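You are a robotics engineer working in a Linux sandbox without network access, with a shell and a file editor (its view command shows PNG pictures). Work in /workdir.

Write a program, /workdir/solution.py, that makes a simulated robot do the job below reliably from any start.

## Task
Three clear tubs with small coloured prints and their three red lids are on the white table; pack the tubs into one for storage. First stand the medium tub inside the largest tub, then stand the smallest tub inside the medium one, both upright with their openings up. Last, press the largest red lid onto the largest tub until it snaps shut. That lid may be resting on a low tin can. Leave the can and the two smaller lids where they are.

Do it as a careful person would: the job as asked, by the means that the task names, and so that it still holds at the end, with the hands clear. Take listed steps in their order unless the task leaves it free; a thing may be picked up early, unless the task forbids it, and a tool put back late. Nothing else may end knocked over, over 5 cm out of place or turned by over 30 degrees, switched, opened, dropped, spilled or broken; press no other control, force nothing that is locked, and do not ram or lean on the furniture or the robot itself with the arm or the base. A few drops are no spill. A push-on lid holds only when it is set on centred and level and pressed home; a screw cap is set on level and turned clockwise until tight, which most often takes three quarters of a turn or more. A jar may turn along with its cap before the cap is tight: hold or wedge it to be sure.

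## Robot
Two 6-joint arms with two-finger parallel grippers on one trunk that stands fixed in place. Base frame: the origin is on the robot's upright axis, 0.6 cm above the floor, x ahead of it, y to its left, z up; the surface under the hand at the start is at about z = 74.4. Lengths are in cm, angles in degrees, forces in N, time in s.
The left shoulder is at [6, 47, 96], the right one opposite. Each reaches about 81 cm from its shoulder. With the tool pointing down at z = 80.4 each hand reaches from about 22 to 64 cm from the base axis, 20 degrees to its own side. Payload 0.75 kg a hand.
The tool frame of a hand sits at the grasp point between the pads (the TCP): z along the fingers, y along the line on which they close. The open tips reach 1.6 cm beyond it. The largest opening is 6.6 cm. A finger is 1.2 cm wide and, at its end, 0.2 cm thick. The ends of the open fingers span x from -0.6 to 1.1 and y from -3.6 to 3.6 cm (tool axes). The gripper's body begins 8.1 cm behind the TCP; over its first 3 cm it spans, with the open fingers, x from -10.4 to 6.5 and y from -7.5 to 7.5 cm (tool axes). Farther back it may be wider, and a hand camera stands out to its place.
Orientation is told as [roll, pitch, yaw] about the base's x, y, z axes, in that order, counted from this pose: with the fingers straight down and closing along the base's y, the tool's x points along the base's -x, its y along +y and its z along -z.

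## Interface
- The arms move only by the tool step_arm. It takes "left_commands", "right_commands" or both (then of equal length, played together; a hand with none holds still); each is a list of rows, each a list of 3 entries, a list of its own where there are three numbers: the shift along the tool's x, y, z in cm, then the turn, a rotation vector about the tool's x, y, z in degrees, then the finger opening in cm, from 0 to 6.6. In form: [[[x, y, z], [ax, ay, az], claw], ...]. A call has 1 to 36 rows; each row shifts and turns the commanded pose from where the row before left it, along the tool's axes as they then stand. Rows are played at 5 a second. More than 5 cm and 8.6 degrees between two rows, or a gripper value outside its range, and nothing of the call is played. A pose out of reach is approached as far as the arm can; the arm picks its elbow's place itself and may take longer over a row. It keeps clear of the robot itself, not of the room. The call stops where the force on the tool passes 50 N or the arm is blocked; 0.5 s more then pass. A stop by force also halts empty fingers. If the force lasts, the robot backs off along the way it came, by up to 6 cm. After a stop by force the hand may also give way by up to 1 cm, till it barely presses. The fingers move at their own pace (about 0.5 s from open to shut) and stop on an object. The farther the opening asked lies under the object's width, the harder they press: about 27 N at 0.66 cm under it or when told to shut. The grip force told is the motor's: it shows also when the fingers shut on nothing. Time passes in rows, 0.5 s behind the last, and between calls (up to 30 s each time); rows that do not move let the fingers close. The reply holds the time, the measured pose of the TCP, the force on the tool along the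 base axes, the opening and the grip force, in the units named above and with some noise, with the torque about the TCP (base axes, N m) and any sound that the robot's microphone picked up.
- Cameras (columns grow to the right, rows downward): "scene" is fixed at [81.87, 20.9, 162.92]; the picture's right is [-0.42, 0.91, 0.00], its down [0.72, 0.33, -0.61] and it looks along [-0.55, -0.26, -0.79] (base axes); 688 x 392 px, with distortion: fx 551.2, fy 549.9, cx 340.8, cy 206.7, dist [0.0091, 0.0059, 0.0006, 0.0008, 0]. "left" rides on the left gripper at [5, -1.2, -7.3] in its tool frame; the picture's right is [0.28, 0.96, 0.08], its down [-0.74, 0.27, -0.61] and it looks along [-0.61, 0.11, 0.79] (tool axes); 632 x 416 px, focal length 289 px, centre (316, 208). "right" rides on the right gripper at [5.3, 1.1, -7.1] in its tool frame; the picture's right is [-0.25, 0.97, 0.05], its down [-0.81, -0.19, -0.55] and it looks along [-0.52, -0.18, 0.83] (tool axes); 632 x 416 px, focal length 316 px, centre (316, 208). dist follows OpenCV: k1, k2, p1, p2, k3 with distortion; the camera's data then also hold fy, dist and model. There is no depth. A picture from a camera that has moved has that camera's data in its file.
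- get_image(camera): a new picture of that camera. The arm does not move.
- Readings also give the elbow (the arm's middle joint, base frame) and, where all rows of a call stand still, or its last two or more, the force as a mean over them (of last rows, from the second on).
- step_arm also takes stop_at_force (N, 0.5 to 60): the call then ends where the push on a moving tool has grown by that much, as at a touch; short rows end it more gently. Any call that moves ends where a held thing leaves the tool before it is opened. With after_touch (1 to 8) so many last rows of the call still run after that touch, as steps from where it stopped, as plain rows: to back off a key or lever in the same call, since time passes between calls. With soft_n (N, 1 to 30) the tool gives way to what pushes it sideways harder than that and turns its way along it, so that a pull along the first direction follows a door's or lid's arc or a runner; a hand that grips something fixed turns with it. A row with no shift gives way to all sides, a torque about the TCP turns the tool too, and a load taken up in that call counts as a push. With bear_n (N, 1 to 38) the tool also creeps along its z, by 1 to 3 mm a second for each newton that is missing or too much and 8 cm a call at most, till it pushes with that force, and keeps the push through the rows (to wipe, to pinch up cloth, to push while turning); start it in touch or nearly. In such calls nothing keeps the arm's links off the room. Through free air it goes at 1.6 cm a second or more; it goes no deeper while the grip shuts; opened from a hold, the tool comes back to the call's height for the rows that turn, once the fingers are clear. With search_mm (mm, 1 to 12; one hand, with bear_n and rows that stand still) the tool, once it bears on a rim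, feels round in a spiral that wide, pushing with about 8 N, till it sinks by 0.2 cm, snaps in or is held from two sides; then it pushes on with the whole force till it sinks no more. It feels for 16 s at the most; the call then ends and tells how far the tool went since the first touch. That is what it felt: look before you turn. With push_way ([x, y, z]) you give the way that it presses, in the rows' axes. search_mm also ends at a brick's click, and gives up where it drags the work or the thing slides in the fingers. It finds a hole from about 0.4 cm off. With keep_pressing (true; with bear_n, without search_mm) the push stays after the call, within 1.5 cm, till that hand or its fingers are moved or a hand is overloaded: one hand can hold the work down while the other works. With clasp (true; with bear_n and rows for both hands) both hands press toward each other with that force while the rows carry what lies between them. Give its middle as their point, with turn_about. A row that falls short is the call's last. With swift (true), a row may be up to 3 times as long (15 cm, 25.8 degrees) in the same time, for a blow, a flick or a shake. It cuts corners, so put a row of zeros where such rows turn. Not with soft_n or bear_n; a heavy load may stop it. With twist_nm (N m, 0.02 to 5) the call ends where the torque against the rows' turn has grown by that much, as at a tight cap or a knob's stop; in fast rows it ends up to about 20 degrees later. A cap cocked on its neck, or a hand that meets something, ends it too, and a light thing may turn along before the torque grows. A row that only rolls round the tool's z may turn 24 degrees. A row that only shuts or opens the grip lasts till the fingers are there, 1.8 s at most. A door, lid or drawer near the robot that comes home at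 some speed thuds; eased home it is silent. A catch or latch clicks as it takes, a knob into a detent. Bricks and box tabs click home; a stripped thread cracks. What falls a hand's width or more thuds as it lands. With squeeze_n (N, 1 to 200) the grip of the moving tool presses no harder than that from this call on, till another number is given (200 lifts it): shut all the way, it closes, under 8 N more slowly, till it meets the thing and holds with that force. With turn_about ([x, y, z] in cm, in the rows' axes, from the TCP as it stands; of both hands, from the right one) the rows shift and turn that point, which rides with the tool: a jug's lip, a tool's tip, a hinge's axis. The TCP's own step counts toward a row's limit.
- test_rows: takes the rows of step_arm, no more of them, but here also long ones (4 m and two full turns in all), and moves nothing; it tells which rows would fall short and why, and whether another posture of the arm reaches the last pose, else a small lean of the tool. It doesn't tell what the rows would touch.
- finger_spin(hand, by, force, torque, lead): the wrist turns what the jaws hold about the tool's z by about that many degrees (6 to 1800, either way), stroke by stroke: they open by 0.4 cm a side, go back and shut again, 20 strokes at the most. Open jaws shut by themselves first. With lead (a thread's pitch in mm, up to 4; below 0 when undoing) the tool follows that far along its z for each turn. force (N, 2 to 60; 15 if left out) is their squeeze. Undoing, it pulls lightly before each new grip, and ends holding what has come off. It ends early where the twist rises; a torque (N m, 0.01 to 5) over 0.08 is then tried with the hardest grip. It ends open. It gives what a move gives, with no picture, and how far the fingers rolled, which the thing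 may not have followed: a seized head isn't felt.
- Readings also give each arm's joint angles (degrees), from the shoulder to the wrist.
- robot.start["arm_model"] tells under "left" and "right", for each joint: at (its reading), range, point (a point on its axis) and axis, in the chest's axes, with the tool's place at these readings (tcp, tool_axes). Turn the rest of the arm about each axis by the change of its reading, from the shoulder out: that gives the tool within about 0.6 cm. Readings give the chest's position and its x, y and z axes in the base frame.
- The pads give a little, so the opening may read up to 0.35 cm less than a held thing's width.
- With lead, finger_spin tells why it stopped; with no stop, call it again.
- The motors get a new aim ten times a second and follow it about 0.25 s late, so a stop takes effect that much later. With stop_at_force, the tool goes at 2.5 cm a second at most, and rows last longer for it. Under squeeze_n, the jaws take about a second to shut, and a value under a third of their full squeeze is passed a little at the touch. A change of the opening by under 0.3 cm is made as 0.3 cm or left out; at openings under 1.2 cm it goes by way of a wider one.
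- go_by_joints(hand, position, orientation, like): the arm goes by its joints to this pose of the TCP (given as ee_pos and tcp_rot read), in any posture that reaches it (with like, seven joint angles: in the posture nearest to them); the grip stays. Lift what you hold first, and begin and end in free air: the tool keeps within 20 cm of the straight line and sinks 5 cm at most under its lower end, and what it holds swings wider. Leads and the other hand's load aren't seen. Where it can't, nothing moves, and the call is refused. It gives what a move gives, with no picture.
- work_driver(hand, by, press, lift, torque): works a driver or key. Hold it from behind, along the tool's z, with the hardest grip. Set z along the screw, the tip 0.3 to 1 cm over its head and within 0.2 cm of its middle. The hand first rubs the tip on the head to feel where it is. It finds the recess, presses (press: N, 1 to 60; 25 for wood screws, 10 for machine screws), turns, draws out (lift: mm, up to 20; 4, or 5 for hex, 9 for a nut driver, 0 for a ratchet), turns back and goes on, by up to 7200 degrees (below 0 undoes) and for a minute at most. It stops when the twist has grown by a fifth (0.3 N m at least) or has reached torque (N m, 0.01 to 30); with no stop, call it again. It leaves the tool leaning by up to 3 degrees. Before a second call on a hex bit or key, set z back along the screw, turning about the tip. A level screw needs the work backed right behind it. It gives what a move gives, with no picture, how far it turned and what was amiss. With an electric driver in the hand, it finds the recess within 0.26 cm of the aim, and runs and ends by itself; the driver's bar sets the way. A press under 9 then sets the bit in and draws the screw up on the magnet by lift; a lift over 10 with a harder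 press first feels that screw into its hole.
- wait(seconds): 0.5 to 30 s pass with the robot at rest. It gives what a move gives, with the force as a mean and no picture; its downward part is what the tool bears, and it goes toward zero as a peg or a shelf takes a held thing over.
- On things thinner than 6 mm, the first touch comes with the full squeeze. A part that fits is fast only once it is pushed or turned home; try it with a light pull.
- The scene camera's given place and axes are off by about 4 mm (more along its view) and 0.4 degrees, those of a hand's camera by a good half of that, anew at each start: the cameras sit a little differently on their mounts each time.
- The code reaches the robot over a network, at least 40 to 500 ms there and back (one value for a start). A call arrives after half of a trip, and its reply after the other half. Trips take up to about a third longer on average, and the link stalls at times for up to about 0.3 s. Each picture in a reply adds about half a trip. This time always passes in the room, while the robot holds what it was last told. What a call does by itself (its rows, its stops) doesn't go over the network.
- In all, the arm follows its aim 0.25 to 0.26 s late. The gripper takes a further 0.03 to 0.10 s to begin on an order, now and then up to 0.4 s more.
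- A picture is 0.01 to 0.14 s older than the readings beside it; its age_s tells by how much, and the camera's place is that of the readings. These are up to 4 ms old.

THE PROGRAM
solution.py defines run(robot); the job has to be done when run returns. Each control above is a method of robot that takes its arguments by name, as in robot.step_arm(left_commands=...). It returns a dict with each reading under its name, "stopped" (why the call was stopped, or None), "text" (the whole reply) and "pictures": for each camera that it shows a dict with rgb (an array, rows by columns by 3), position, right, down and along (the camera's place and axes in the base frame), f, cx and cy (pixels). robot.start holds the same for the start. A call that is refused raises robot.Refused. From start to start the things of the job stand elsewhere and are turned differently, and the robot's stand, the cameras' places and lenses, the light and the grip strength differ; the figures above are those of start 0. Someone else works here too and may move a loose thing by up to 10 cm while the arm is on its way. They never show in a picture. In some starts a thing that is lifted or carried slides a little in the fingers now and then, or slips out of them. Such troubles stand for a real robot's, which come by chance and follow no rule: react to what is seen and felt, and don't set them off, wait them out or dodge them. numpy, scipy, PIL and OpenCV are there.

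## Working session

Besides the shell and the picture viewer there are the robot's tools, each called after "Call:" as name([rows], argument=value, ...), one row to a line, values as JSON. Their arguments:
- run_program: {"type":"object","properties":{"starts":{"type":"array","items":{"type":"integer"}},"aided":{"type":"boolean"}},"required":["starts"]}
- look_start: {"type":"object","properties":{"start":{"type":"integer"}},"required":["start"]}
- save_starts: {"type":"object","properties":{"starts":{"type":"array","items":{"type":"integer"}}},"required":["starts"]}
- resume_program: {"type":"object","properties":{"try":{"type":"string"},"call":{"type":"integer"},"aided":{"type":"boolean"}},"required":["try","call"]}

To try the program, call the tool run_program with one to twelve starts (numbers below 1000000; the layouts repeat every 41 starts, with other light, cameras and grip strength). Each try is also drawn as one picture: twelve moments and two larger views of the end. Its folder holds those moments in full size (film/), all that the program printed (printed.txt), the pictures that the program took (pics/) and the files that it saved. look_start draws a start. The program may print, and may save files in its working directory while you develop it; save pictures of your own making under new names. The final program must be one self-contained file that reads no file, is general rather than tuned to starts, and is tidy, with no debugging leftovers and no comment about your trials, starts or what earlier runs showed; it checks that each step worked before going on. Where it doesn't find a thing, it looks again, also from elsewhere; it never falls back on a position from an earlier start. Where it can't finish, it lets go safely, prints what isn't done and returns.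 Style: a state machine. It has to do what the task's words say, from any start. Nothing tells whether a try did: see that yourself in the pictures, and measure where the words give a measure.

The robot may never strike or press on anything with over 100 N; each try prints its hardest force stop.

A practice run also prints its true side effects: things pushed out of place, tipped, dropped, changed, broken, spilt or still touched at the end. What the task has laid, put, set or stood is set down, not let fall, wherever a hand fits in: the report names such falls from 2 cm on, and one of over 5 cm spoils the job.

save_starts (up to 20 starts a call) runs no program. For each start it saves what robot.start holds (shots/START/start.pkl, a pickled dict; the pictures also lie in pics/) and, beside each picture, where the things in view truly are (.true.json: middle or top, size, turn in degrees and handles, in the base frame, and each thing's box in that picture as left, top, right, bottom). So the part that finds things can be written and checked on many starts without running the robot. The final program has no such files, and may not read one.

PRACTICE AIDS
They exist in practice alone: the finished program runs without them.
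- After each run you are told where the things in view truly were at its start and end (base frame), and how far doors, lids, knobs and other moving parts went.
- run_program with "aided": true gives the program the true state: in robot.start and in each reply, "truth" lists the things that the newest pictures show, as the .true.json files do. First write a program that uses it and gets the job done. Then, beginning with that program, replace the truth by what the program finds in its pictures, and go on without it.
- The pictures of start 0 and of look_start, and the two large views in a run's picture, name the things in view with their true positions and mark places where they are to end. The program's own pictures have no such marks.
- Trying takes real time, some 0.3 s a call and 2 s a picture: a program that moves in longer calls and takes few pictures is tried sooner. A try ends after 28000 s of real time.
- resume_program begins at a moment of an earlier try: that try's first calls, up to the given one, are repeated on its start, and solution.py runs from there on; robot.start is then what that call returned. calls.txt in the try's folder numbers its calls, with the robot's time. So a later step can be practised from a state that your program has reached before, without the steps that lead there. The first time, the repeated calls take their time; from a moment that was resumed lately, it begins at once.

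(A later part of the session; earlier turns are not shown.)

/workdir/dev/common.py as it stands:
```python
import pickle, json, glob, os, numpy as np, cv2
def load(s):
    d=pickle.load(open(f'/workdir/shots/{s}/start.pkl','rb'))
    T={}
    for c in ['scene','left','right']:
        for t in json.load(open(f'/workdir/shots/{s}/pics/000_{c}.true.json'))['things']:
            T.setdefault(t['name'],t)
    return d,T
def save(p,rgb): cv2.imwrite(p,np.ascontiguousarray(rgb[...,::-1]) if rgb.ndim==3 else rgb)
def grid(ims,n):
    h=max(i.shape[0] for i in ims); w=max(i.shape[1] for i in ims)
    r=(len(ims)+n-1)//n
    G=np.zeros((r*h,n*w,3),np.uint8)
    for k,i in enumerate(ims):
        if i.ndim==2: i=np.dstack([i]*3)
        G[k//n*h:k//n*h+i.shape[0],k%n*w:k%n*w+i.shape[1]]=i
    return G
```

```bash
cd /workdir; cat src/p5_plan.py src/p3_room.py
```

```text
# ------------------------------------------------------------------------------------------------
# Planning
# ------------------------------------------------------------------------------------------------

CRUISE = 9.5      # height above the table at which a carried thing's foot clears the tubs
SIGHT = 2.5       # from how far above its working pose the hand takes the deciding look
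SLANT = 9.0       # of the lid while its far edge is hooked over the rim
STANDOFF = 10.0   # from how far back along the fingers a thing is looked at
SPREAD = np.array([[0.3, 2, 0.3, 1.3], [0.3, -2, 0.3, 1.3], [0.3, 2.5, -3, 2.3], [0.3, -2.5, -3, 2.3]])  # open fingers


def fingertip(lean):
    """The lowest point between the fingertips, in tool axes, when the tool leans so far about its y."""
    return np.array([0.27 + 0.47 * np.clip(lean / 10, -1, 1), 0, 1.6])


class Hold(NamedTuple):
    """A way to hold a thing: the hand, its lean, and the thing's disc in tool axes."""
    hand: Hand
    lean: float
    disc: Disc

    @classmethod
    def at(cls, hand, lean, offset, bite):
        """The fingertips lie so far below the rim's plane, and the centre lies offset along the tool's y."""
        axis = UP @ turn("zy", 0, -lean) @ DOWN
        return cls(hand, lean, Disc(fingertip(lean) + [0, offset, 0], axis).raised(bite))

    def pose(self, disc, yaw):
        """The tool's pose, for one yaw or many, when the held thing lies at this disc."""
        level = turn("zy", 0, -self.lean) @ DOWN
        axes = swing(UP, disc.axis) @ turn("zy", yaw, 0) @ swing(level @ self.disc.axis, UP) @ level
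        return Pose(disc.centre - axes @ self.disc.centre, axes)

    @property
    def side(self):
        """The sign of the tool's y on which the held thing's centre lies."""
        return np.sign(self.disc.centre[1])

    @property
    def pinch(self):
        """The point of the rim that is between the fingers, in tool axes."""
        tip = fingertip(self.lean)
        return tip + self.disc.axis * ((self.disc.centre - tip) @ self.disc.axis)

    def inward(self, pose):
        """The level direction from the fingers to the held thing's centre."""
        return self.side * unit(pose.axes[..., 1] * [1, 1, 0])

    def aside(self, pose, distance):
        """The pose shifted toward the held thing's side, which bares what lay under that thing to the camera."""
        into_view = max(0.3 + self.lean / 120, 0) * unit(pose.axes[..., 0] * [1, 1, 0])
        return pose.moved(distance * (self.inward(pose) + into_view))

    def viewing(self, pose, standoff):
        """The pose drawn back so that the camera has in sight what would be held at that pose."""
        return pose.moved(standoff * pose.axes @ [0.4, 0.08 * self.disc.centre[1], -1])

    def slanted(self, pose, slant):
        """The pose raised by tipping the held thing about its far edge."""
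        hinge = self.pinch + 2 * (self.disc.centre - self.pinch)
        tip = Rot.from_rotvec(slant * unit(np.cross(self.disc.axis, hinge - self.pinch)), degrees=True).as_matrix()
        return Pose(pose.place + pose.axes @ (hinge - tip @ hinge), pose.axes @ tip)

    def berth(self, kind, pose, rims):
        """The shift from a pose at which the tub and the outer finger have room in the rims, as low as may be."""
        rise = np.arange(0, 5, 0.25)[:, None]
        finger = np.r_[[0.75, 0.7, 1.6] + rise * [0.2, 0.42, -1], [-0.22, 0.7, 1.6] + rise * [-0.36, 0.42, -1]]
        goal, shifts = pose.to_base(self.disc), lattice(span(0.8, 0.1), span(0.8, 0.1), np.arange(0.5, 1.25, 0.1))
        points = pose.place + (finger * [1, -self.side, 1]) @ pose.axes.T + shifts[:, None]
        room = np.min([np.minimum(
            np.where((points - disc.centre) @ disc.axis < 0.1, outer.radius - 0.15 - apart(points, disc.centre), 9).min(1),
            outer.radius - kind.radius - 0.3 - apart(goal.centre + shifts, disc.centre)) for outer, disc in rims.items()], 0)
        best = (np.minimum(room, 0.2) + 0.05 * room - 0.12 * shifts[:, 2]).argmax()
        trace('  berth', shifts[best], room[best])
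        return shifts[best]

    def balls(self, kind):
        size = max(kind.height / 2, 1.5)
        ring = self.disc.raised(-kind.height / 2).centre + spokes(6, self.disc.axis) * (kind.radius + 0.7 - size)
        return np.c_[ring, np.full(6, size)]


class Transfer(NamedTuple):
    """How a thing gets from its place to a goal."""
    cost: float
    hold: Hold
    pick_yaw: float
    place_yaw: float
    goal: Disc


def peek(kind):
    """How far aside a held thing has to be for the large tub to be seen past it."""
    return kind.radius + 3.5


class Planner:
    """Chooses holds, poses and ways by their reach and their distance from everything else."""
    LEANS = (0, 10, -10, 18, -18, 25, -25, 31, -31, -37, -43, -49, -54, -59)
    YAWS = np.arange(0.0, 360, 10)

    def __init__(self, hands, room, places):
        self.hands, self.room, self.places = hands, room, places
        self.table = TABLE
        self.shunned = []

    def shun(self, pose):
        """Make poses like this one dearer from now on."""
        self.shunned.append(pose)

    def hover(self, kind, disc):
        """The shift from a disc straight up to a thing's carrying height."""
        return max(self.table + CRUISE + kind.height - disc.centre[2], 2.5) * UP

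    def lift(self, kind, disc):
        """The shift that takes a thing up from a disc, and away from the platform if that is close."""
        away = (disc.centre - np.clip(disc.centre, *Room.PLATFORM)) * [1, 1, 0]
        return self.hover(kind, disc) + unit(away) * max(kind.radius + 4 - norm(away), 0)

    def cost(self, hand, stations, load=SPREAD, handled=()):
        """What speaks against each station; the handled things are meant to be close to the fingers."""
        joints = hand.joints_at(stations)
        margin = joint_margin(joints)
        points, radii = hand.balls_at(joints, load)
        cost = self.room.crowding(points, radii) + shortfall(margin, 20, 16) + np.where(margin < 3, np.inf, 0)
        spare = REACH - norm(stations[:, 1:3])
        headroom = (points[..., 2] - radii)[:, 3:len(HAND_BALLS)].min(1) - self.table
        cost += shortfall(spare, 3.5, 2.0) + shortfall(headroom, 2.5, 1.0) + np.where(np.minimum(spare, headroom) < 0.3, np.inf, 0)
        tool = slice(0, len(HAND_BALLS) + len(load))
        cost += shortfall((apart(points, hand.shoulder) - radii)[:, tool].min(1), 12, 2)
        for kind, disc in self.places.items():
            some = slice(3, len(HAND_BALLS)) if kind in handled else tool
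            beside = np.maximum(apart(points[:, some], disc.centre) - kind.radius - 0.4, 0)
            above = np.maximum(points[:, some, 2] - disc.centre[2], 0)
            cost += shortfall((np.hypot(beside, above) - radii[some]).min(1), 2, 0.8)
        return cost

    def pose_cost(self, hand, poses, load=SPREAD, handled=()):
        """For each yaw, the cost of the worst of these poses."""
        cost = np.max([self.cost(hand, hand.station_of(pose), load, handled) for pose in poses], 0)
        for other in self.shunned:
            alike = np.einsum("nij,ij->n", poses[0].axes, other.axes) > 2.3
            cost += 0.8 * alike * (apart(poses[0].place, other.place) < 12)
        return cost + 0.2 * (hand.station_of(poses[0])[:, 5] / 160) ** 2

    def transfers(self, kind, source, goal, onto_tub):
        """Ways to pinch a thing at the source and set it down at the goal, the best first."""
        options = []
        for hand in self.hands:
            if max(apart(hand.shoulder, disc.centre) for disc in (source, goal)) > 76:
                continue
            for lean, side in lattice(self.LEANS, (1, -1)):
                hold = Hold.at(hand, lean, side * kind.radius, kind.bite)
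                load, handled = hold.balls(kind), (kind, LARGE)
                pick, place = hold.pose(source, self.YAWS), hold.pose(goal, self.YAWS)
                above = place.moved(self.hover(kind, goal))
                picking = np.maximum(
                    self.pose_cost(hand, [pick.moved(self.lift(kind, source))], load, (kind,)),
                    self.pose_cost(hand, [pick, hold.viewing(pick, STANDOFF)], SPREAD, self.around(source)))
                placing = np.maximum(
                    self.pose_cost(hand, [place, above, hold.aside(above, peek(kind) * onto_tub),
                                          hold.slanted(place, SLANT * (kind is LID and onto_tub))], load, handled),
                    self.pose_cost(hand, [hold.viewing(place, STANDOFF * onto_tub)], SPREAD, handled))
                swivel = abs(hand.station_of(pick)[:, None, 5] - hand.station_of(place)[:, 5])
                total = picking[:, None] + placing + swivel / 600 + (lean / (24 if lean > 0 else 32)) ** 2
                i, j = np.unravel_index(total.argmin(), total.shape)
                options.append(Transfer(total[i, j], hold, self.YAWS[i], self.YAWS[j], goal))
        return sorted((o for o in options if np.isfinite(o.cost)), key=lambda o: o.cost)

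    def around(self, disc):
        """The things that lie in, on or around the one at this disc."""
        return [kind for kind, other in self.places.items() if apart(other.centre, disc.centre) < LARGE.radius]

    def relays(self, kind, source, goal, taken):
        """Ways to a free spot on the table from which the goal can be served, costed for both legs."""
        spots = self.room.free_spots(kind.radius, taken)
        first, second = (min(self.hands, key=lambda h: apart(h.shoulder, disc.centre)) for disc in (source, goal))
        strain = np.maximum(abs(apart(spots, first.shoulder) - 42), abs(apart(spots, second.shoulder) - 42))
        strain += 3 * self.room.crowding(spots[:, None] + 10 * UP, 10)
        options = []
        for _ in range(min(4, len(spots))):
            spot = Disc(np.r_[spots[strain.argmin(), :2], self.table + kind.height])
            strain[apart(spots, spot.centre) < 7] += 99
            for onward in self.transfers(kind, spot, goal, True)[:1]:
                options += [o._replace(cost=o.cost + onward.cost + 3) for o in self.transfers(kind, source, spot, False)]
        return options

    def pointings(self, disc):
        """Holds and yaws with which shut fingers point at a disc's centre, the best first."""
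        options = []
        for hand in self.hands:
            for lean in (0, 6, 12, 18, 24, 30, 36):
                hold = Hold.at(hand, lean, 0, 0)
                pose = hold.pose(disc, self.YAWS)
                cost = self.pose_cost(hand, [pose, hold.viewing(pose, STANDOFF)], SPREAD, self.around(disc)) + (lean / 24) ** 2
                options.append((cost.min(), hold, self.YAWS[cost.argmin()]))
        return [option[1:] for option in sorted(options, key=lambda o: o[0]) if np.isfinite(option[0])]

    def route(self, hand, start, end, load=SPREAD):
        """Stations that lead from start to end: directly, or by a swing that is higher or nearer to the shoulder."""
        routes = [[end]]
        for rise, out in lattice((0, 5, 10, 16, 22), (0, 1, 22, 30, 38, 46, 54)):
            legs = np.array([start, start, end, end])
            legs[:, 2] = max(start[2], end[2]) + rise
            legs[1:3, 1] = (start[1], end[1])[out] if out < 2 else out
            legs[:, 1] = np.minimum(legs[:, 1], np.sqrt(max(58 ** 2 - legs[0, 2] ** 2, 1)))
            routes += [[*legs[1:3], end], [*legs, end]]

        def dearness(stations):
            path = sweep([start, *stations])
            cost = self.cost(hand, path[1:], load)
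            return cost.max() + 0.1 * cost.sum() + 0.02 * len(path)

        return min(routes, key=dearness)


# ------------------------------------------------------------------------------------------------
# The room
# ------------------------------------------------------------------------------------------------

class Ground(NamedTuple):
    """Masks of a picture: the table's outline, what is low or bare, and what is too dark to tell."""
    outline: np.ndarray
    low: np.ndarray
    dark: np.ndarray


def find_ground(view):
    """Grow the table from around the red lids over everything that is smooth and light; None without a lid."""
    image = blur(view.rgb, 1.5) + 8
    light = np.log(image.mean(2))
    tint = np.dstack([np.log(image[..., 2] / image[..., :2].mean(2)), np.log(image[..., 0] / image[..., 1])])
    red = cv2.morphologyEx(convex(redness_of(view)[1]), cv2.MORPH_OPEN, np.ones((9, 9)))
    bright = light > np.percentile(light, 85) - 0.8
    edges = ((ndi.gaussian_gradient_magnitude(light, 1.0) > 0.02)
             | (ndi.gaussian_gradient_magnitude(tint[..., 0], 2.0) > 0.005))
    labels, count = ndi.label(~grow(edges | ~bright, 5))
    votes = np.bincount(labels[grow(red, 61) & ~grow(red, 21)], minlength=count + 1)
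    votes[0] = 0
    if votes.max() < 100:
        return None
    colour = np.median(tint[labels == votes.argmax()], 0)
    table = np.isin(labels, [i for i in np.flatnonzero(votes > 0.15 * votes.max())
                             if norm(np.median(tint[labels == i], 0) - colour) < 0.025])
    weight = blur(table, 20)[..., None] + 1e-3
    expected = (blur(tint * table[..., None], 20) + 1e-3 * colour) / weight
    unlike = norm(blur(tint - expected, 1.0))
    outline = np.zeros(light.shape, np.uint8)
    cv2.fillConvexPoly(outline, cv2.convexHull(cv2.findNonZero(grow(table, 9).astype(np.uint8))), 1)
    dark = grow(~grow(bright | (unlike > 0.25), 5), 11)
    foreign = grow(~grow((unlike < 0.028) | table | dark | grow(red, 15), 7), 7)
    foreign = ~grow(~grow(foreign, 15), 15) & ~table
    return Ground(outline > 0, ~foreign & ~dark, dark)


class Room:
    """What the arms have to keep clear of: the robot's own platform, and whatever stands tall on the table."""
    CELL = 1.5
    CORNER = np.array([-30.0, -141.0, TABLE])
    SHAPE = (92, 189, 32)
    PLATFORM = np.array([[-25.0, -61.0, 70.0], [17.5, 60.5, 83.5]])

    def __init__(self):
        self.cells = self.CORNER + self.CELL * np.moveaxis(np.indices(self.SHAPE), 0, -1)
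        self.bare = np.zeros(self.SHAPE[:2], bool)
        self.covered = np.zeros(self.SHAPE[:2], bool)
        self.possible = self.cells[..., 2] <= TABLE + TALL
        self.to_solid = self.to_unseen = np.full(self.SHAPE, 99.0)

    def carve(self, view, ground):
        """Things stand on the table, so a column is empty from the lowest cell up that shows bare table."""
        outline, low, dark = (view.read(mask.astype(np.float32), self.cells) > 0.5 for mask in ground)
        empty = np.logical_or.accumulate(outline & low, axis=2)
        self.possible &= ~empty
        self.bare |= empty[..., 0]
        self.covered |= (outline & ~low & ~dark)[..., 0]

    def measure(self, places):
        """Work out the distances to what is tall, which the things of the job are not."""
        tall = self.possible & self.possible[..., 6:7]
        for kind, disc in places.items():
            tall &= apart(self.cells, disc.centre) > kind.radius + 2
        self.to_solid, self.to_unseen = (
            ndi.distance_transform_edt(~cells, self.CELL) if cells.any() else np.full(self.SHAPE, 99.0)
            for cells in (tall & self.covered[..., None], tall))

    def look_up(self, field, points):
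        index = np.moveaxis((points - self.CORNER) / self.CELL, -1, 0)
        return ndi.map_coordinates(field, index[:field.ndim], order=1, mode="nearest")

    def to_platform(self, points):
        return norm(points - np.clip(points, *self.PLATFORM))

    def crowding(self, points, radii):
        """A cost that grows as a set of balls (last axis) nears anything tall, unseen or of the robot."""
        solid, unseen, platform = ((distance - radii).min(-1) for distance in (
            self.look_up(self.to_solid, points), self.look_up(self.to_unseen, points), self.to_platform(points)))
        return (shortfall(solid, 8, 3) + 0.5 * np.minimum(shortfall(unseen, 3, 5), 1.5)
                + shortfall(platform, 4, 2) + np.where(platform < 0.5, np.inf, 0))

    def free_spots(self, radius, taken):
        """Places on the bare table with room for a thing of this radius."""
        spots = self.cells[::2, ::2, 0].reshape(-1, 3)
        good = self.look_up(ndi.distance_transform_edt(self.bare, self.CELL), spots) > radius + 3
        for centre in taken:
            good &= apart(spots, centre) > radius + 11
        return spots[good]


def shortfall(value, wanted, scale):
    """A cost of zero from the wanted value up, and of one at a scale below it."""
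    return (np.maximum(wanted - value, 0) / scale) ** 2
```

```bash
cd /workdir; cat src/p2_vision.py
```

```text
# ------------------------------------------------------------------------------------------------
# Vision
# ------------------------------------------------------------------------------------------------

class View:
    """A picture with the camera that took it."""

    def __init__(self, picture, shift=0.0):
        self.rgb = np.ascontiguousarray(picture["rgb"], np.uint8)
        self.eye = np.array(picture["position"], float) + shift
        self.axes = Rot.from_matrix(np.array([picture[k] for k in ("right", "down", "along")]).T).as_matrix()
        self.focal = np.array([picture["f"], picture.get("fy", picture["f"])], float)
        self.middle = np.array([picture["cx"], picture["cy"]], float)
        self.distortion = np.array(picture.get("dist", np.zeros(5)), float)

    def project(self, points):
        local = (points - self.eye) @ self.axes
        flat = local[..., :2] / np.maximum(local[..., 2:], 1e-3)
        if self.distortion.any():
            k1, k2, p1, p2, k3 = self.distortion
            x, y = np.clip(flat[..., 0], -1.2, 1.2), np.clip(flat[..., 1], -1.2, 1.2)
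            rr = np.minimum(x * x + y * y, 1.5)
            flat = flat * (1 + rr * (k1 + rr * (k2 + rr * k3)))[..., None] + np.stack(
                [2 * p1 * x * y + p2 * (rr + 2 * x * x), 2 * p2 * x * y + p1 * (rr + 2 * y * y)], -1)
        return flat * self.focal + self.middle

    def rays(self, pixels):
        flat = ((pixels - self.middle) / self.focal).reshape(-1, 1, 2)
        flat = cv2.undistortPoints(flat, np.eye(3), self.distortion)[:, 0]
        return np.c_[flat, np.ones(len(flat))] @ self.axes.T

    def hits(self, rays, disc):
        """Where rays meet the plane of a disc, counted from its centre."""
        depth = ((disc.centre - self.eye) @ disc.axis) / np.minimum(rays @ disc.axis, -1e-3)
        return self.eye + rays * depth[:, None] - disc.centre

    def read(self, image, points):
        return sample(image, self.project(points))


class Lead(NamedTuple):
    """A place at which a picture from afar suggests a thing."""
    score: float
    kind: Kind
    centre: np.ndarray


def sample(image, pixels):
    """Image values at fractional pixels; zero outside the picture."""
    rows = np.clip(pixels, -9, 9999).astype(np.float32).reshape(-1, pixels.shape[-2], 2)
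    parts = [cv2.remap(image, rows[i:i + 30000], None, cv2.INTER_LINEAR) for i in range(0, len(rows), 30000)]
    return np.concatenate(parts).reshape(pixels.shape[:-1] + image.shape[2:])


def blur(image, sigma):
    return cv2.GaussianBlur(image.astype(np.float32), (0, 0), sigma)


def grow(mask, size):
    return cv2.dilate(mask.astype(np.uint8), np.ones((size, size))) > 0


def across(tangents):
    return unit(tangents)[..., ::-1] * [-1, 1]


def camera_shift(view, pose):
    """How far a hand's camera sits from its given place (tool axes), by the outline of the open fingers."""
    edges = (([0.745, 3.565, 1.6], [-0.205, -0.42, 1], -np.linspace(0.25, 2.2, 8)),
             ([0.745, 3.3, 1.6], [-0.96, 0, 0], np.linspace(0.2, 0.8, 6)),
             ([-0.215, 3.3, 1.6], [-0.357, 0.098, -1], np.linspace(0.25, 2.2, 8)))
    points = np.concatenate([start + np.outer(steps, way) for start, way, steps in edges])
    ways = np.concatenate([np.tile(way, (len(steps), 1)) for _, way, steps in edges])
    points = pose.place + np.r_[points, points * [1, -1, 1]] @ pose.axes.T
    ways = np.r_[ways, ways * [-1, 1, -1]] @ pose.axes.T
    light = blur(view.rgb.max(2), 1.0)
    out = across(view.project(points + 0.01 * ways) - view.project(points))
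    shifts = lattice(span(0.7, 0.07), span(0.7, 0.07), span(1.2, 0.15)) @ view.axes.T
    pixels = view.project(points - shifts[:, None])
    contrast = np.log((sample(light, pixels + 3 * out) + 5) / (sample(light, pixels - 3 * out) + 5))
    shift = shifts[np.clip(contrast, -0.5, 0.5).mean(1).argmax()]
    line = view.project(points - shift)[:, None] + span(4, 0.1)[:, None] * out[:, None]
    rise = sample(light, line + 0.7 * out[:, None]) - sample(light, line - 0.7 * out[:, None])
    found = line[np.arange(len(line)), rise.argmax(1)]
    fit = least_squares(lambda s: ((view.project(points - s) - found) * out).sum(1), shift,
                        loss="soft_l1", f_scale=0.5)
    trace('camera shift', fit.x @ pose.axes, np.median(abs(fit.fun)))
    return fit.x @ pose.axes if np.median(abs(fit.fun)) < 0.8 else np.zeros(3)


class Leeway(NamedTuple):
    """How far a thing may be from where it is expected: sideways, in height and in tilt."""
    reach: float
    depth: float
    tilt: float


class RimFinder:
    """Finds a tub's rim in a close view, as a thin bright ring."""
    LEAST_ARC = 120  # that should be in sight

    def __init__(self, view, kind, guess):
        self.view, self.guess = view, guess
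        self.scale = view.focal[0] / norm(guess.centre - view.eye)  # pixels per cm
        self.edges = np.array([[kind.radius, 0.0]])
        light = blur(view.rgb[..., 1], 1.5)
        self.light = (light > 0.5 * np.percentile(light, 88)).astype(np.float32)
        self.prepare()

    def prepare(self):
        grey = np.log(self.view.rgb.mean(2) + 20)
        self.clear = cv2.erode(self.light, np.ones((9, 9)), borderValue=0)
        self.images = blur(grey, max(0.8, 0.09 * self.scale)), blur(grey, max(0.7, 0.05 * self.scale))

    def outline(self, centres, axes, ways):
        return centres + ways * self.edges[0, 0]

    def evidence(self, points, ways, fine):
        """How strongly the picture shows the outline at these points (1 is plain), and whether they are in sight."""
        flank = max(0.3, 2.5 / self.scale)
        pixels = [self.view.project(points + k * flank * ways) for k in (-1, 0, 1)]
        inner, crest, outer = (sample(self.images[fine], p) for p in pixels)
        seen = sample(self.clear, pixels[0]) * sample(self.clear, pixels[2])
        return (2 * crest - inner - outer - 0.6 * abs(inner - outer)) * seen / 0.04, seen

    def votes(self, centres, axes):
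        ways = spokes(48, axes)
        return np.tanh(self.evidence(self.outline(centres[:, None], axes[:, None], ways), ways, 0)[0]).clip(-0.2, 1).mean(1)

    def fit(self, rays, weights, start, leeway, pivot):
        """The disc whose edges the rays graze, drawn to the guess's height at the pivot and to its axis."""
        def disc_of(x):
            return Disc(x[:3], unit(np.r_[x[3:], 1]))

        def misses(x):
            return np.min([norm(self.view.hits(rays, disc_of(x).raised(h))) - r for r, h in self.edges], 0)

        def residuals(x):
            miss = weights * misses(x) / 0.04
            return np.r_[0.55 * np.sign(miss) * np.sqrt(np.log1p(miss ** 2)),
                         (x[:3] - pivot) @ disc_of(x).axis / (0.4 * leeway.depth),
                         (x[3:] - self.guess.axis[:2] / self.guess.axis[2]) / np.radians(0.5 * leeway.tilt)]

        x = least_squares(residuals, np.r_[start.centre, start.axis[:2] / start.axis[2]], x_scale=[1, 1, 1, 0.2, 0.2],
                          ftol=1e-4).x
        return disc_of(x), abs(misses(x))

    def refine(self, disc, leeway, pivot):
        """The share of the outline in sight that the picture bears out, and the disc fitted to it."""
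        for half in (0.45, 0.3, 0.2, 0.15):
            ways, steps = spokes(180, disc.axis)[:, None], span(half, 0.015)
            points = self.outline(*disc, ways) + steps[:, None] * ways
            strength, seen = self.evidence(points, ways, 1)
            strength = ndi.gaussian_filter1d(np.clip(strength, -1, 10), 2, axis=0, mode="wrap")
            best, strength, seen = strength.argmax(1), strength.max(1), seen[:, len(steps) // 2] > 0.9
            good = (best > 0) & (best < len(steps) - 1) & (strength > 0.1) & (seen | (half > 0.25))
            if good.sum() < 18:
                return 0.0, disc
            weights = np.sqrt(np.clip(strength[good], 0, 1))
            disc, misses = self.fit(points[good, best[good]] - self.view.eye, weights, disc, leeway, pivot)
        return weights[misses < 0.06].sum() / max(seen.sum(), self.LEAST_ARC / 2), disc

    def find(self, centres, axes, leeway, pivot):
        """The disc that the best of these candidates lead to, or None."""
        parts = np.array_split(np.arange(len(centres)), len(centres) // 4000 + 1)
        votes = np.concatenate([self.votes(centres[part], axes[part]) for part in parts])
        found, least = [], 0.6 * votes.max()
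        while len(found) < 5 and votes.max() > max(least, 0.03):
            best = votes.argmax()
            score, disc = self.refine(Disc(centres[best], axes[best]), leeway, pivot)
            stray = np.hypot((disc.centre - pivot) @ disc.axis / leeway.depth, angle(disc.axis, self.guess.axis) / leeway.tilt)
            found.append((score - 0.1 * stray ** 2, disc))
            trace('   cand', disc.centre - self.guess.centre, np.degrees(disc.axis - self.guess.axis)[:2], 'score', score, 'stray', stray, 'vote', votes[best])
            votes[norm(centres - centres[best]) < 0.6] = 0
            if found[-1][0] > 0.88:
                break
        score, disc = max(found, key=lambda f: f[0], default=(0, None))
        trace('   found', score, record=('score', score))
        return disc if score > 0.5 else None


class LidFinder(RimFinder):
    """Finds the large lid in a close view, as a step from red to something light."""
    LEAST_ARC = 70

    def prepare(self):
        redness, red = redness_of(self.view)
        self.edges = np.array(LID_OUTLINE)
        red = ~grow(~grow(red, 13), 13)  # closed over glints
        self.clear = cv2.erode(self.light * ~red, np.ones((3, 3)), borderValue=0)
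        self.reddish = grow(red, int(0.5 * self.scale) + 1).astype(np.float32)
        green = self.view.rgb[..., 1]
        self.images = (blur(self.reddish * (1 - self.clear), 0.1 * self.scale),
                       blur(redness - green, 0.03 * self.scale) / (0.25 * np.percentile(green, 88)))

    def outline(self, centres, axes, ways):
        wall_in_sight = ((self.view.eye - centres) * ways).sum(-1) > self.edges[0, 0] + 0.5
        edge = np.where(wall_in_sight[..., None], self.edges[0], self.edges[1])
        return centres + ways * edge[..., :1] + axes * edge[..., 1:]

    def evidence(self, points, ways, fine):
        flank = 0.06 if fine else 0.2
        inner, outer = (sample(self.images[fine], self.view.project(points + k * ways)) for k in (-flank, flank))
        seen = (sample(self.clear, self.view.project(points + 0.35 * ways))
                * sample(self.reddish, self.view.project(points - 0.3 * ways)))
        return (inner - outer) * seen, seen


def finder(view, kind, guess):
    return (LidFinder if kind is LID else RimFinder)(view, kind, guess)


def see(view, kind, guess, leeway):
    """The disc of a thing that lies near the guess, or None."""
    sight = (guess.centre - view.eye) / abs(guess.centre - view.eye)[2]
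    steps = lattice(span(leeway.reach, 0.15), span(leeway.reach, 0.15), span(leeway.depth, min(0.4, leeway.depth / 2)))
    centres = guess.centre + steps * [1, 1, 0] + steps[:, 2:] * sight
    return finder(view, kind, guess).find(centres, np.broadcast_to(guess.axis, centres.shape), leeway, guess.centre)


def see_held(view, kind, guess, pinch):
    """The disc of a thing that may have turned a little about the point at which it is pinched, or None."""
    leeway = Leeway(0.0, 0.5 * kind.bite, 4.0 if kind is LID else 8.0)
    tilts = span(1.5 * leeway.tilt, 1.5)
    turns = Rot.from_rotvec(lattice(tilts, tilts, span(12, 1.0)), degrees=True)
    return finder(view, kind, guess).find(pinch + turns.apply(guess.centre - pinch), turns.apply(guess.axis), leeway, pinch)


def redness_of(view):
    """How much redder than the picture's light parts each pixel is, and a mask of the plainly red ones."""
    image = blur(view.rgb, 1.0)
    light = image[image[..., 1] >= np.percentile(image[..., 1], 85)]
    redness = image[..., 0] - image[..., 1] * np.median((light[:, 0] + 1) / (light[:, 1] + 1))
    return redness, ((redness > 0.14 * (image[..., 0] + image[..., 1] + 10)) & (redness > 15)).astype(np.uint8)


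def convex(mask):
    """The mask with each patch filled out to its convex hull."""
    filled = np.zeros_like(mask)
    for contour in cv2.findContours(mask, cv2.RETR_EXTERNAL, cv2.CHAIN_APPROX_SIMPLE)[0]:
        cv2.fillConvexPoly(filled, cv2.convexHull(contour), 1)
    return filled


def red_outlines(view, least_area):
    """For each red patch, the rays along those parts of its outline that lie against something light."""
    redness, red = redness_of(view)
    green = blur(view.rgb[..., 1], 1.0)
    steps = span(4, 0.25) - 0.5
    for contour in cv2.findContours(convex(red), cv2.RETR_EXTERNAL, cv2.CHAIN_APPROX_NONE)[0]:
        if cv2.contourArea(contour) < least_area:
            continue
        line = ndi.gaussian_filter1d(contour[:, 0].astype(float), 2, axis=0, mode="wrap")
        out = across(np.roll(line, -2, 0) - np.roll(line, 2, 0))
        out *= np.sign(((line - line.mean(0)) * out).sum())
        profile = sample(redness, line[:, None] + steps[:, None] * out[:, None])
        fall = profile[:, 0] - profile[:, -1]
        offset = steps[0] + 0.25 * ((profile - profile[:, -1:]).sum(1) / np.maximum(fall, 1) - 0.5)
        good = (sample(green, line + 5 * out) > 0.45 * np.percentile(green, 90)) & (abs(offset) < 3) & (fall > 12)
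        if good.sum() > 20:
            yield view.rays((line + offset[:, None] * out)[good])


def fit_circle(points):
    """Centre, radius and typical miss of the circle through points that lie in a nearly level plane."""
    weights = np.ones(len(points))
    for _ in range(6):
        terms = np.c_[2 * points[:, :2], np.ones(len(points))]
        x, y, rest = np.linalg.lstsq(terms * weights[:, None], norm(points[:, :2]) ** 2 * weights, rcond=None)[0]
        centre, radius = np.array([x, y, 0]), np.sqrt(max(rest + x * x + y * y, 1e-6))
        misses = abs(apart(points, centre) - radius)
        weights = 1 / (1 + (misses / (2 * np.median(misses) + 0.03)) ** 2)
    return centre, radius, np.median(misses)


def lid_leads(view):
    """Red discs of about the large lid's size."""
    plane = Disc((TABLE + 3.5) * UP)
    for rays in red_outlines(view, 150):
        centre, radius, miss = fit_circle(view.hits(rays, plane))
        yield Lead(1.6 - 0.9 * abs(radius - 6.35) - 1.5 * miss, LID, plane.centre + centre)


def tub_leads(view, table=None):
    """Places where a ring of small dark prints lies under a thin bright rim, on a plain light ground."""
    smooth, ground = blur(view.rgb, 0.9), cv2.medianBlur(view.rgb, 15).astype(np.float32)
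    white = np.median(ground[ground.mean(2) >= np.percentile(ground.mean(2), 60)], 0)
    tone = (ground / white).mean(2)
    plain = ((tone > 0.42) & (np.ptp(ground / white, axis=2) < 0.2 * tone)).astype(np.float32)
    dip = (1 - smooth / (ground + 1)).max(2)
    _, labels, boxes, _ = cv2.connectedComponentsWithStats(((dip > 0.1) | (plain == 0)).astype(np.uint8))
    bulky = boxes[:, 2:4].max(1) > 28
    bulky[labels[(smooth / white).max(2) < 0.42]] = True
    bulky[0] = False
    prints = np.clip((dip - 0.035) / 0.12, 0, 1) * ~grow(bulky[labels], 7)
    smear = blur(prints, 1.0)
    grey = blur(np.log(view.rgb.mean(2) + 20), 0.6)
    beside = np.maximum(grey, np.log(blur(cv2.medianBlur(view.rgb, 9).mean(2), 1.0) + 20) - 0.02)
    grain = max(np.median(abs(grey - blur(grey, 2))[plain > 0]), 1e-3)
    feet = lattice(np.arange(-25.0, 90), np.arange(-130.0, 130), [TABLE])
    feet = feet[apart(feet, view.eye) < 1.7 * (view.eye[2] - TABLE), None]
    area = grow(plain, 15) & (table is None or grow(table.outline, 41))
    feet = feet[view.read(area.astype(np.float32), feet + 2 * UP)[:, 0] > 0]
    if not len(feet):
        return
    ring, nudges = spokes(32), lattice(span(0.4, 0.2), span(0.4, 0.2), [0])
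    behind = np.clip(0.5 + 2.5 * ((feet - view.eye) / abs(feet - view.eye)[..., 2:])[:, 0] @ ring.T, 0, 1)

    def all_round(values):
        return np.sqrt(values.reshape(len(values), 4, -1).mean(2)).mean(1)

    for kind in TUBS:
        radius, rise = kind.radius, kind.height * UP
        on_wall = all_round(np.mean([view.read(smear, feet + ring * radius * (0.895 + 0.08 * t) + rise * t)
                                     for t in (0.4, 0.6)], 0))
        around = view.project(feet + ring * (radius + 1.27) + rise * behind[..., None])
        off_wall = all_round(sample(smear, around))
        best = np.argsort(0.7 * off_wall - on_wall)[:800]
        inside = view.project(feet[best] + ring * radius * 0.6 + rise / 2)
        tint = np.log((np.median(sample(smooth, around[best]), 1) + 10) / (np.median(sample(smooth, inside), 1) + 10))
        centres = feet[best] + nudges + rise
        rim = view.project(centres[:, :, None] + spokes(64) * (radius + 0.07))
        out = 2 * across(np.roll(rim, 1, 2) - np.roll(rim, -1, 2))
        a, b = (sample(grey, rim) - sample(beside, rim + side * out) for side in (1, -1))
        crest = (np.tanh((a + b - 0.5 * abs(a - b)) / (8 * grain)) * sample(plain, rim) * (abs(a - b) < 0.25)).mean(2)
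        pick = np.arange(len(best)), crest.argmax(1)
        scores = (crest[pick] - 0.39 * np.median(crest, 1) + on_wall[best] - 0.84 * off_wall[best]
                  - 0.12 * np.sqrt(sample(prints, rim[pick]).mean(1)) + 0.3 * sample(plain, inside).mean(1)
                  - 0.37 * np.minimum(abs(tint.mean(1)), 0.3) - np.minimum(np.ptp(tint, axis=1), 0.1))
        for _ in range(6):
            centre = centres[pick][scores.argmax()]
            yield Lead(scores.max(), kind, centre)
            scores[apart(centres[pick], centre) < 4] = -9
```

```bash
cd /workdir; cat dev/lay.py; python3 dev/lay.py 023; ls; cat dev/ld.py; cat dev/sm.py
```

```text
import sys,glob,re,ast,numpy as np
tr=lambda l:[(np.array(ast.literal_eval(a)),float(b),int(c)) for a,b,c in re.findall(r'true (\[.*?\]) ([\d.]+) tilt (\d+)',l)]
for d in sorted(glob.glob(f'/workdir/runs/{sys.argv[1]}*'),key=lambda d:(d.split('_')[0],int(d.split('start')[1]))):
    o=[]
    for l in open(d+'/trace.txt'):
        w=l.split()
        if not w: continue
        if w[0]=='option': lean=w[1][0]+w[3]
        if w[0]=='HOOK':
            e,u=[np.array(l.split('[')[i].split(']')[0].split(),float) for i in(1,2)];lid,tub=tr(l);M=np.array([u[:2],[-u[1],u[0]]])
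            if not o: t0=tub[0]
            o.append([*(M@(lid[0]-tub[0]))*10,e[1]*10,10*(lid[1]-tub[1]-12*np.radians(lid[2])),lid[2],10*np.linalg.norm(tub[0]-t0)])
        if w[0]=='LAID' and o:
            lid,tub=tr(l);o=np.round(o).astype(int).T
            print(d.split('_')[-1][5:],lean,' '.join(n+','.join(map(str,r)) for n,r in zip(('in','lat','e','h','t','m'),o)),'=>',(M@(lid[0]-tub[0])*10).round().astype(int),round(lid[1]-tub[1],1));o=[]
1 l-43 in8,7,2,3,2,1 lat1,1,1,0,0,0 e-1,0,0,0,0,0 h9,0,-2,-1,-1,5 t7,7,8,7,7,3 m0,0,0,4,8,8 => [2 0] 0.9
2 l31 in8,6,3,-2,-7,-9 lat-9,-9,-5,-9,-8,-9 e-1,-1,3,-1,0,-1 h5,1,6,5,5,12 t8,7,7,6,6,0 m0,0,0,0,0,0 => [-9 -9] 1.0
2 l25 in10,10,6,0,-5,-7 lat-5,1,-4,-1,-4,-4 e-2,3,-1,1,-1,-2 h-1,-2,2,4,6,4 t9,9,7,7,6,3 m0,0,0,0,0,0 => [-5 -4] 1.0
4 l-10 in11,9,5,0,-1,-1 lat0,1,0,0,0,0 e0,1,0,0,0,0 h14,5,4,5,7,9 t5,5,5,5,4,1 m0,0,0,0,3,3 => [-1  0] 0.9
5 r-10 in12,8,3,2,3,1 lat1,1,-1,0,-1,-1 e0,0,-2,1,0,0 h7,-3,-2,-2,-2,5 t8,8,8,8,8,3 m0,0,0,4,8,7 => [0 0] 0.7
6 l-43 in11,10,5,1,-4,-4 lat1,-1,0,1,0,0 e1,-1,0,1,0,0 h8,-2,-2,-1,3,9 t8,8,8,8,8,2 m0,0,0,0,0,0 => [-5  0] 1.0
9 l10 in11,9,9,6,2,1 lat-5,-5,-5,-4,-5,-4 e0,-1,0,0,0,0 h3,-2,-1,-1,-1,5 t9,8,7,7,7,3 m0,0,4,6,6,6 => [ 1 -4] 1.0
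9 l0 in11,10,6,2,2,1 lat-7,-1,-5,-2,-3,1 e-3,3,-2,1,-2,2 h0,-2,0,0,0,6 t9,8,7,7,7,2 m0,0,1,1,6,6 => [0 0] 0.8
13 l-37 in11,9,5,2,-5,-4 lat-3,1,-2,3,-1,0 e-2,1,-2,3,-2,-1 h3,-2,1,3,6,12 t8,8,6,6,5,1 m0,0,1,1,3,3 => [-4  0] 1.0
13 r0 in10,9,3,1,1,0 lat2,1,2,0,-1,-1 e0,0,1,-1,0,0 h9,1,-2,-2,0,4 t8,8,9,9,8,4 m0,0,0,1,6,7 => [0 0] 0.8
14 r18 in13,11,7,1,2,2 lat2,1,2,0,1,-1 e0,0,1,-1,2,0 h4,-3,-2,-1,-1,7 t8,8,8,7,7,2 m0,0,0,0,5,5 => [ 2 -1] 0.9
16 r25 in13,11,7,2,2,1 lat0,-2,0,0,-1,0 e0,-2,0,1,-1,0 h1,1,-1,0,-1,6 t8,8,7,6,7,2 m0,0,0,1,6,6 => [0 0] 0.8
dev
pics
runs
shots
solution.py
src
start0
import sys,glob,time
from common import *
np.set_printoptions(precision=2,suppress=True,linewidth=200)
VERB=[False]
def trace(*a,record=None):
    if VERB[0]: print(*[round(float(x),2) if isinstance(x,(float,np.floating)) else x for x in a])
for f in sorted(glob.glob('/workdir/src/p*.py')): exec(compile(open(f).read(),f,'exec'))
NAME={LARGE:'large printed tub',MEDIUM:'medium printed tub',SMALL:'small printed tub',LID:'large lid'}
LAY=pickle.load(open('/workdir/dev/lay.pkl','rb'))
def true_top(T,k):
    t=T[NAME[k]];return np.r_[t['centre'][:2],t['centre'][2]-t['size'][2]/2+k.height]
import sys,glob,re,ast
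# one-line-ish summaries of runs
for d in sorted(glob.glob(f'/workdir/runs/{sys.argv[1]}*'),key=lambda d:(d.split('_')[0],int(d.split('start')[1]))):
    L=open(d+'/trace.txt').read().split('\n');o=[];n=0;last=''
    tr=lambda l:[(ast.literal_eval(a),float(b),int(c)) for a,b,c in re.findall(r'true (\[.*?\]) ([\d.]+) tilt (\d+)',l)]
    for l in L:
        w=l.split()
        if not w: continue
        if w[0]=='view': n=int(w[1])
        elif w[0]=='option': last=f'{w[1][0]}{w[3]}({float(w[2]):.1f})'
        elif l.startswith('STATE approach'): o.append('|'+last)
        elif l.startswith(('STATE search','STATE put_down','STATE peer','STATE right')): o.append(w[1])
        elif w[0]=='SETBACK': o.append(f'!!{n}:'+' '.join(w[1:]).replace('the ','').split(';')[0][:75]+'!!')
        elif w[0] in('LAID','NUDGED'):
            t=tr(l)
            if len(t)==2: o.append(f'{w[0]}@{n}({t[0][0][0]-t[1][0][0]:.1f},{t[0][0][1]-t[1][0][1]:.1f},{t[0][1]-t[1][1]:.1f},t{t[0][2]})')
        elif w[0]=='INNER': o.append(f'in{w[1][0]}@{n}{w[-1][0]}')
        elif w[0]=='SHIFT' and float(w[1])>.25: o.append('shift'+w[1])
        elif w[0]=='press': f=w[1]
        elif w[0]=='AFTER': o.append(f'F{f}:snap{w[-1]}')
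        elif w[0]=='stays' and 'None' in l: o.append(f'stays@{n}:'+str('None' not in l)[0]+str('follows True' in l)[0])
        elif 'heard' in l and 'snap' not in l: o.append(f'{n}:'+l.split('heard:')[1][:12])
        elif w[0]=='Traceback': o.append('CRASH '+L[-3])
    print(d.split('/')[-1],' '.join(o),'=>',open(d+'/printed.txt').read().strip().split('\n')[-1][:8])
```

```bash
cd /workdir; for s in 9 2 14; do echo == $s; grep -n "camera shift" runs/023_start$s/trace.txt; awk '/option/{o=$0} /saw large tub/{a=b;b=$0;va=vb;vb=v} /  view/{v=$2} /  held/{h=$0;vh=v} /HOOK 9.0 1.2/{print o; print va, a; print vh, h; print $0}' runs/023_start$s/trace.txt | cut -c1-200; done; cat dev/c4.py
```

```text
== 9
2:camera shift [0.02 0.21 0.06] 0.11
4:camera shift [-0.01 -0.1   0.2 ] 0.14
  option left 0.46 10 [ 0.65 -5.68  1.11] [ 36.13  56.15   4.29   0.   -10.    33.87] [60.02 58.11 83.57]
41   saw large tub [60.07 58.19 83.02] [-1.48 -2.51] | true [60.1, 58.3] 82.6 tilt 0
47   held (([-0.35,  0.07,  0.07]), ([-0.09,  0.04,  0.02])) | true [60.8, 57.0] 85.4 tilt 8
  HOOK 9.0 1.2 [ 0.05 -0.05  0.01] [ 0.81 -0.59 -0.  ] | true [60.7, 57.3] 84.8 tilt 9 | true [60.1, 58.3] 82.6 tilt 0
  option left 0.0 0 [ 0.27 -5.68  1.1 ] [68.1  42.24  1.99  0.    0.    1.9 ] [58.88 58.4  83.71]
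76   saw large tub [59.33 58.91 82.84] [ 0.52 -0.44] | true [59.4, 59.1] 82.6 tilt 0
82   held (([0.05, 0.05, 0.02]), ([ 0.14, -0.12,  0.  ])) | true [59.4, 57.6] 85.6 tilt 9
  HOOK 9.0 1.2 [-0.02 -0.3  -0.37] [ 0.33 -0.94 -0.  ] | true [59.1, 57.8] 84.5 tilt 9 | true [59.4, 59.1] 82.6 tilt 0
== 2
2:camera shift [-0.04  0.04  0.07] 0.1
4:camera shift [0.09 0.16 0.04] 0.34
  option left 2.48 31 [ 0.48 -5.68  1.17] [-34.02  41.46   0.89   0.   -31.    54.02] [56.26  0.75 83.66]
40   saw large tub [55.2   0.63 81.95] [-0.15  1.37] | true [55.4, 1.5] 81.7 tilt 0
46   held (([-0.2 , -0.01,  0.08]), ([ 0.06,  0.32, -0.03])) | true [54.2, 1.0] 85.0 tilt 8
  HOOK 9.0 1.2 [-0.02 -0.07 -0.22] [-0.47 -0.88 -0.  ] | true [54.2, 1.2] 83.9 tilt 8 | true [55.4, 1.5] 81.7 tilt 0
  option left 1.76 25 [ 0.53 -5.68  1.15] [-33.44  42.73   0.45   0.   -25.   -56.56] [54.8   2.47 83.18]
75   saw large tub [55.04  0.88 82.54] [-3.11 -1.87] | true [55.4, 1.4] 81.7 tilt 0
81   held (([-0.1 ,  0.05,  0.13]), ([-0.09, -0.48,  0.04])) | true [54.4, 0.4] 84.9 tilt 9
  HOOK 9.0 1.2 [-0.01 -0.16 -0.43] [-0.48 -0.88 -0.  ] | true [54.5, 0.8] 83.5 tilt 9 | true [55.4, 1.4] 81.7 tilt 0
== 14
2:camera shift [ 0.07 -0.14 -0.07] 0.13
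4:camera shift [ 0.06 -0.06  0.28] 0.11
  option right 0.61 18 [0.59 5.68 1.12] [ 53.43  48.57  -0.21   0.   -18.     6.57] [53.69 -7.49 81.86]
46   saw large tub [53.69 -7.59 81.34] [1.22 2.26] | true [53.9, -6.5] 81.4 tilt 0
52   held (([-0.15, -0.03,  0.09]), ([-0.85,  0.02,  0.28])) | true [52.8, -5.1] 84.7 tilt 9
  HOOK 9.0 1.2 [ 0.03  0.04 -0.24] [-0.47  0.88  0.  ] | true [53.1, -5.4] 83.5 tilt 8 | true [53.9, -6.5] 81.4 tilt 0
from ld import *
# c4.py run first last [scale cols]: recorded results (green), guesses (cyan) on enhanced views
def enh(v):
    gr=v.rgb.astype(np.float32);p=np.percentile(gr,90);return np.clip((gr-cv2.medianBlur(v.rgb,21))*2.5*200/p+gr*160/p,0,255).astype(np.uint8)
def dots(i,v,k,d,col,sc=1):
    for p in v.project(d[0]+spokes(48,d[1])*(6 if k is LID else k.radius)): cv2.circle(i,tuple(np.clip((p+.5)*sc-.5,-99,9999).round().astype(int).tolist()),1,col,-1)
def recs(run):
    R=pickle.load(open(f'/workdir/runs/{run}/rec.pkl','rb'));V=[]
    for r in R:
        if r[0]=='view': v=View.__new__(View);v.__dict__.update(r[1]);V.append(v)
    return R,V
K={k.name:k for k in NAME}
if __name__=='__main__':
  ims=[];sc=float(sys.argv[1]);cols=int(sys.argv[2])
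  for a in sys.argv[3:]:
    run,ns=a.split(':');R,V=recs(run)
    for n in [x for p in ns.split(',') for x in range(int(p.split('-')[0]),int(p.split('-')[-1])+1)]:
        v=V[n];i=cv2.resize(enh(v),None,fx=sc,fy=sc,interpolation=cv2.INTER_AREA)
        for r in R:
            if r[0]=='see' and r[1]==n: dots(i,v,K[r[2]],r[6] or r[3],(0,200,0) if r[6] else (255,160,0),sc)
        cv2.putText(i,f'{run[4:]}:{n}',(4,i.shape[0]-6),0,.5,(0,255,0));ims.append(i)
  save('t.png',grid(ims,cols))
```

```bash
cd /workdir/dev; python3 c4.py 0.9 2 023_start9:41,47,76,82 023_start2:40,46
```

```text
(no output)
```

View /workdir/dev/t.png

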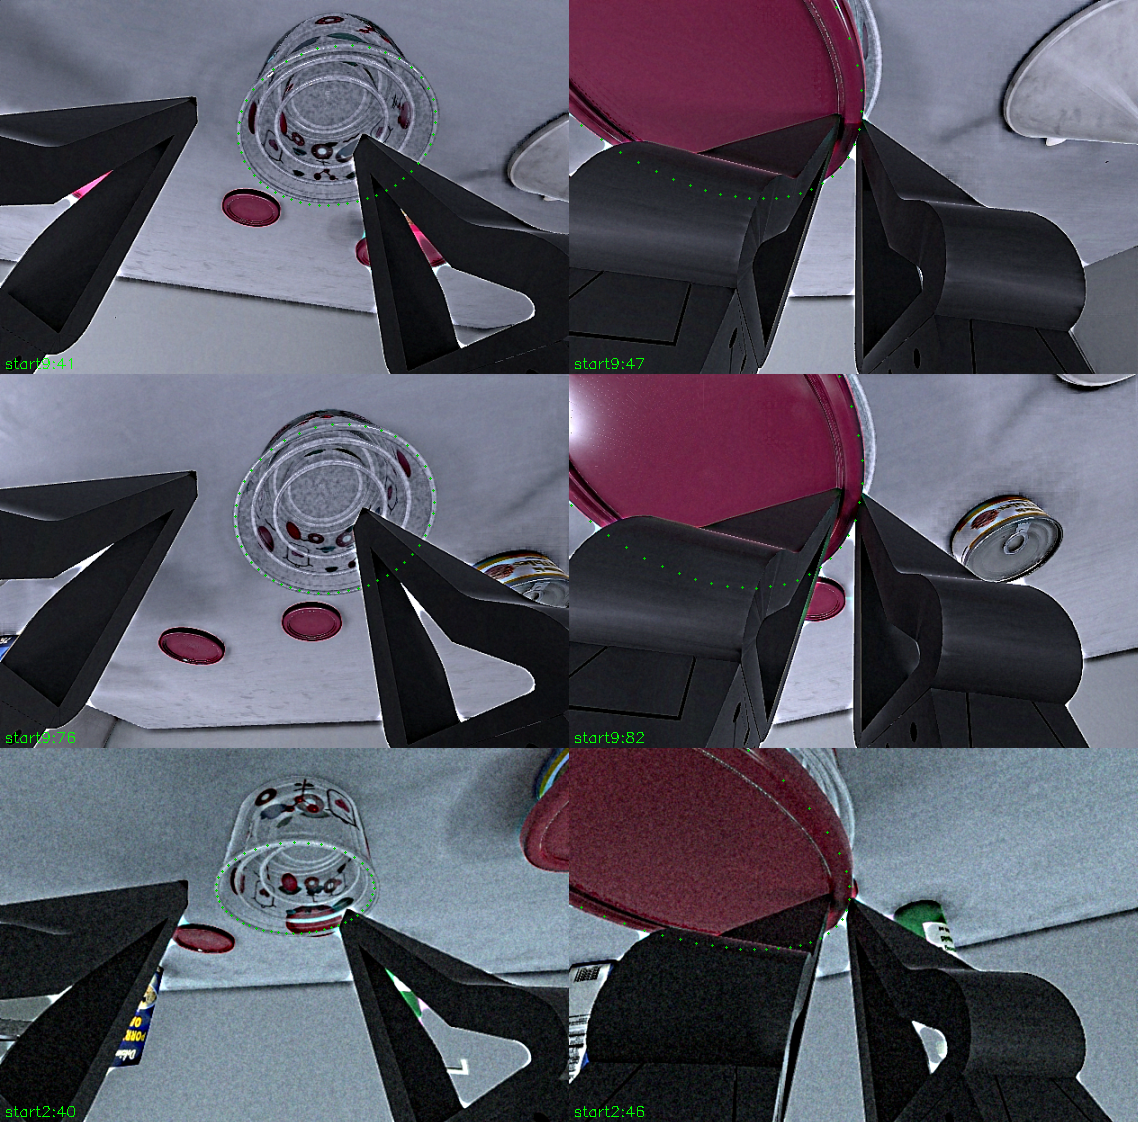

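```bash
cd /workdir; A=""; for s in 4 5 13 1; do A="$A 023_start$s:$(awk '/STATE approach/{m=vv2} /saw large tub/{vv2=vv1;vv1=v} /  view/{v=$2} /  held/{vh=v} /HOOK 9.0 1.2/{print m","vh; exit}' runs/023_start$s/trace.txt)"; done; echo $A; cd dev; python3 c4.py 0.55 4 $A 023_start9:40,47 023_start2:39,46
```

```text
023_start4:29,36 023_start5:32,39 023_start13:32,39 023_start1:32,39
```

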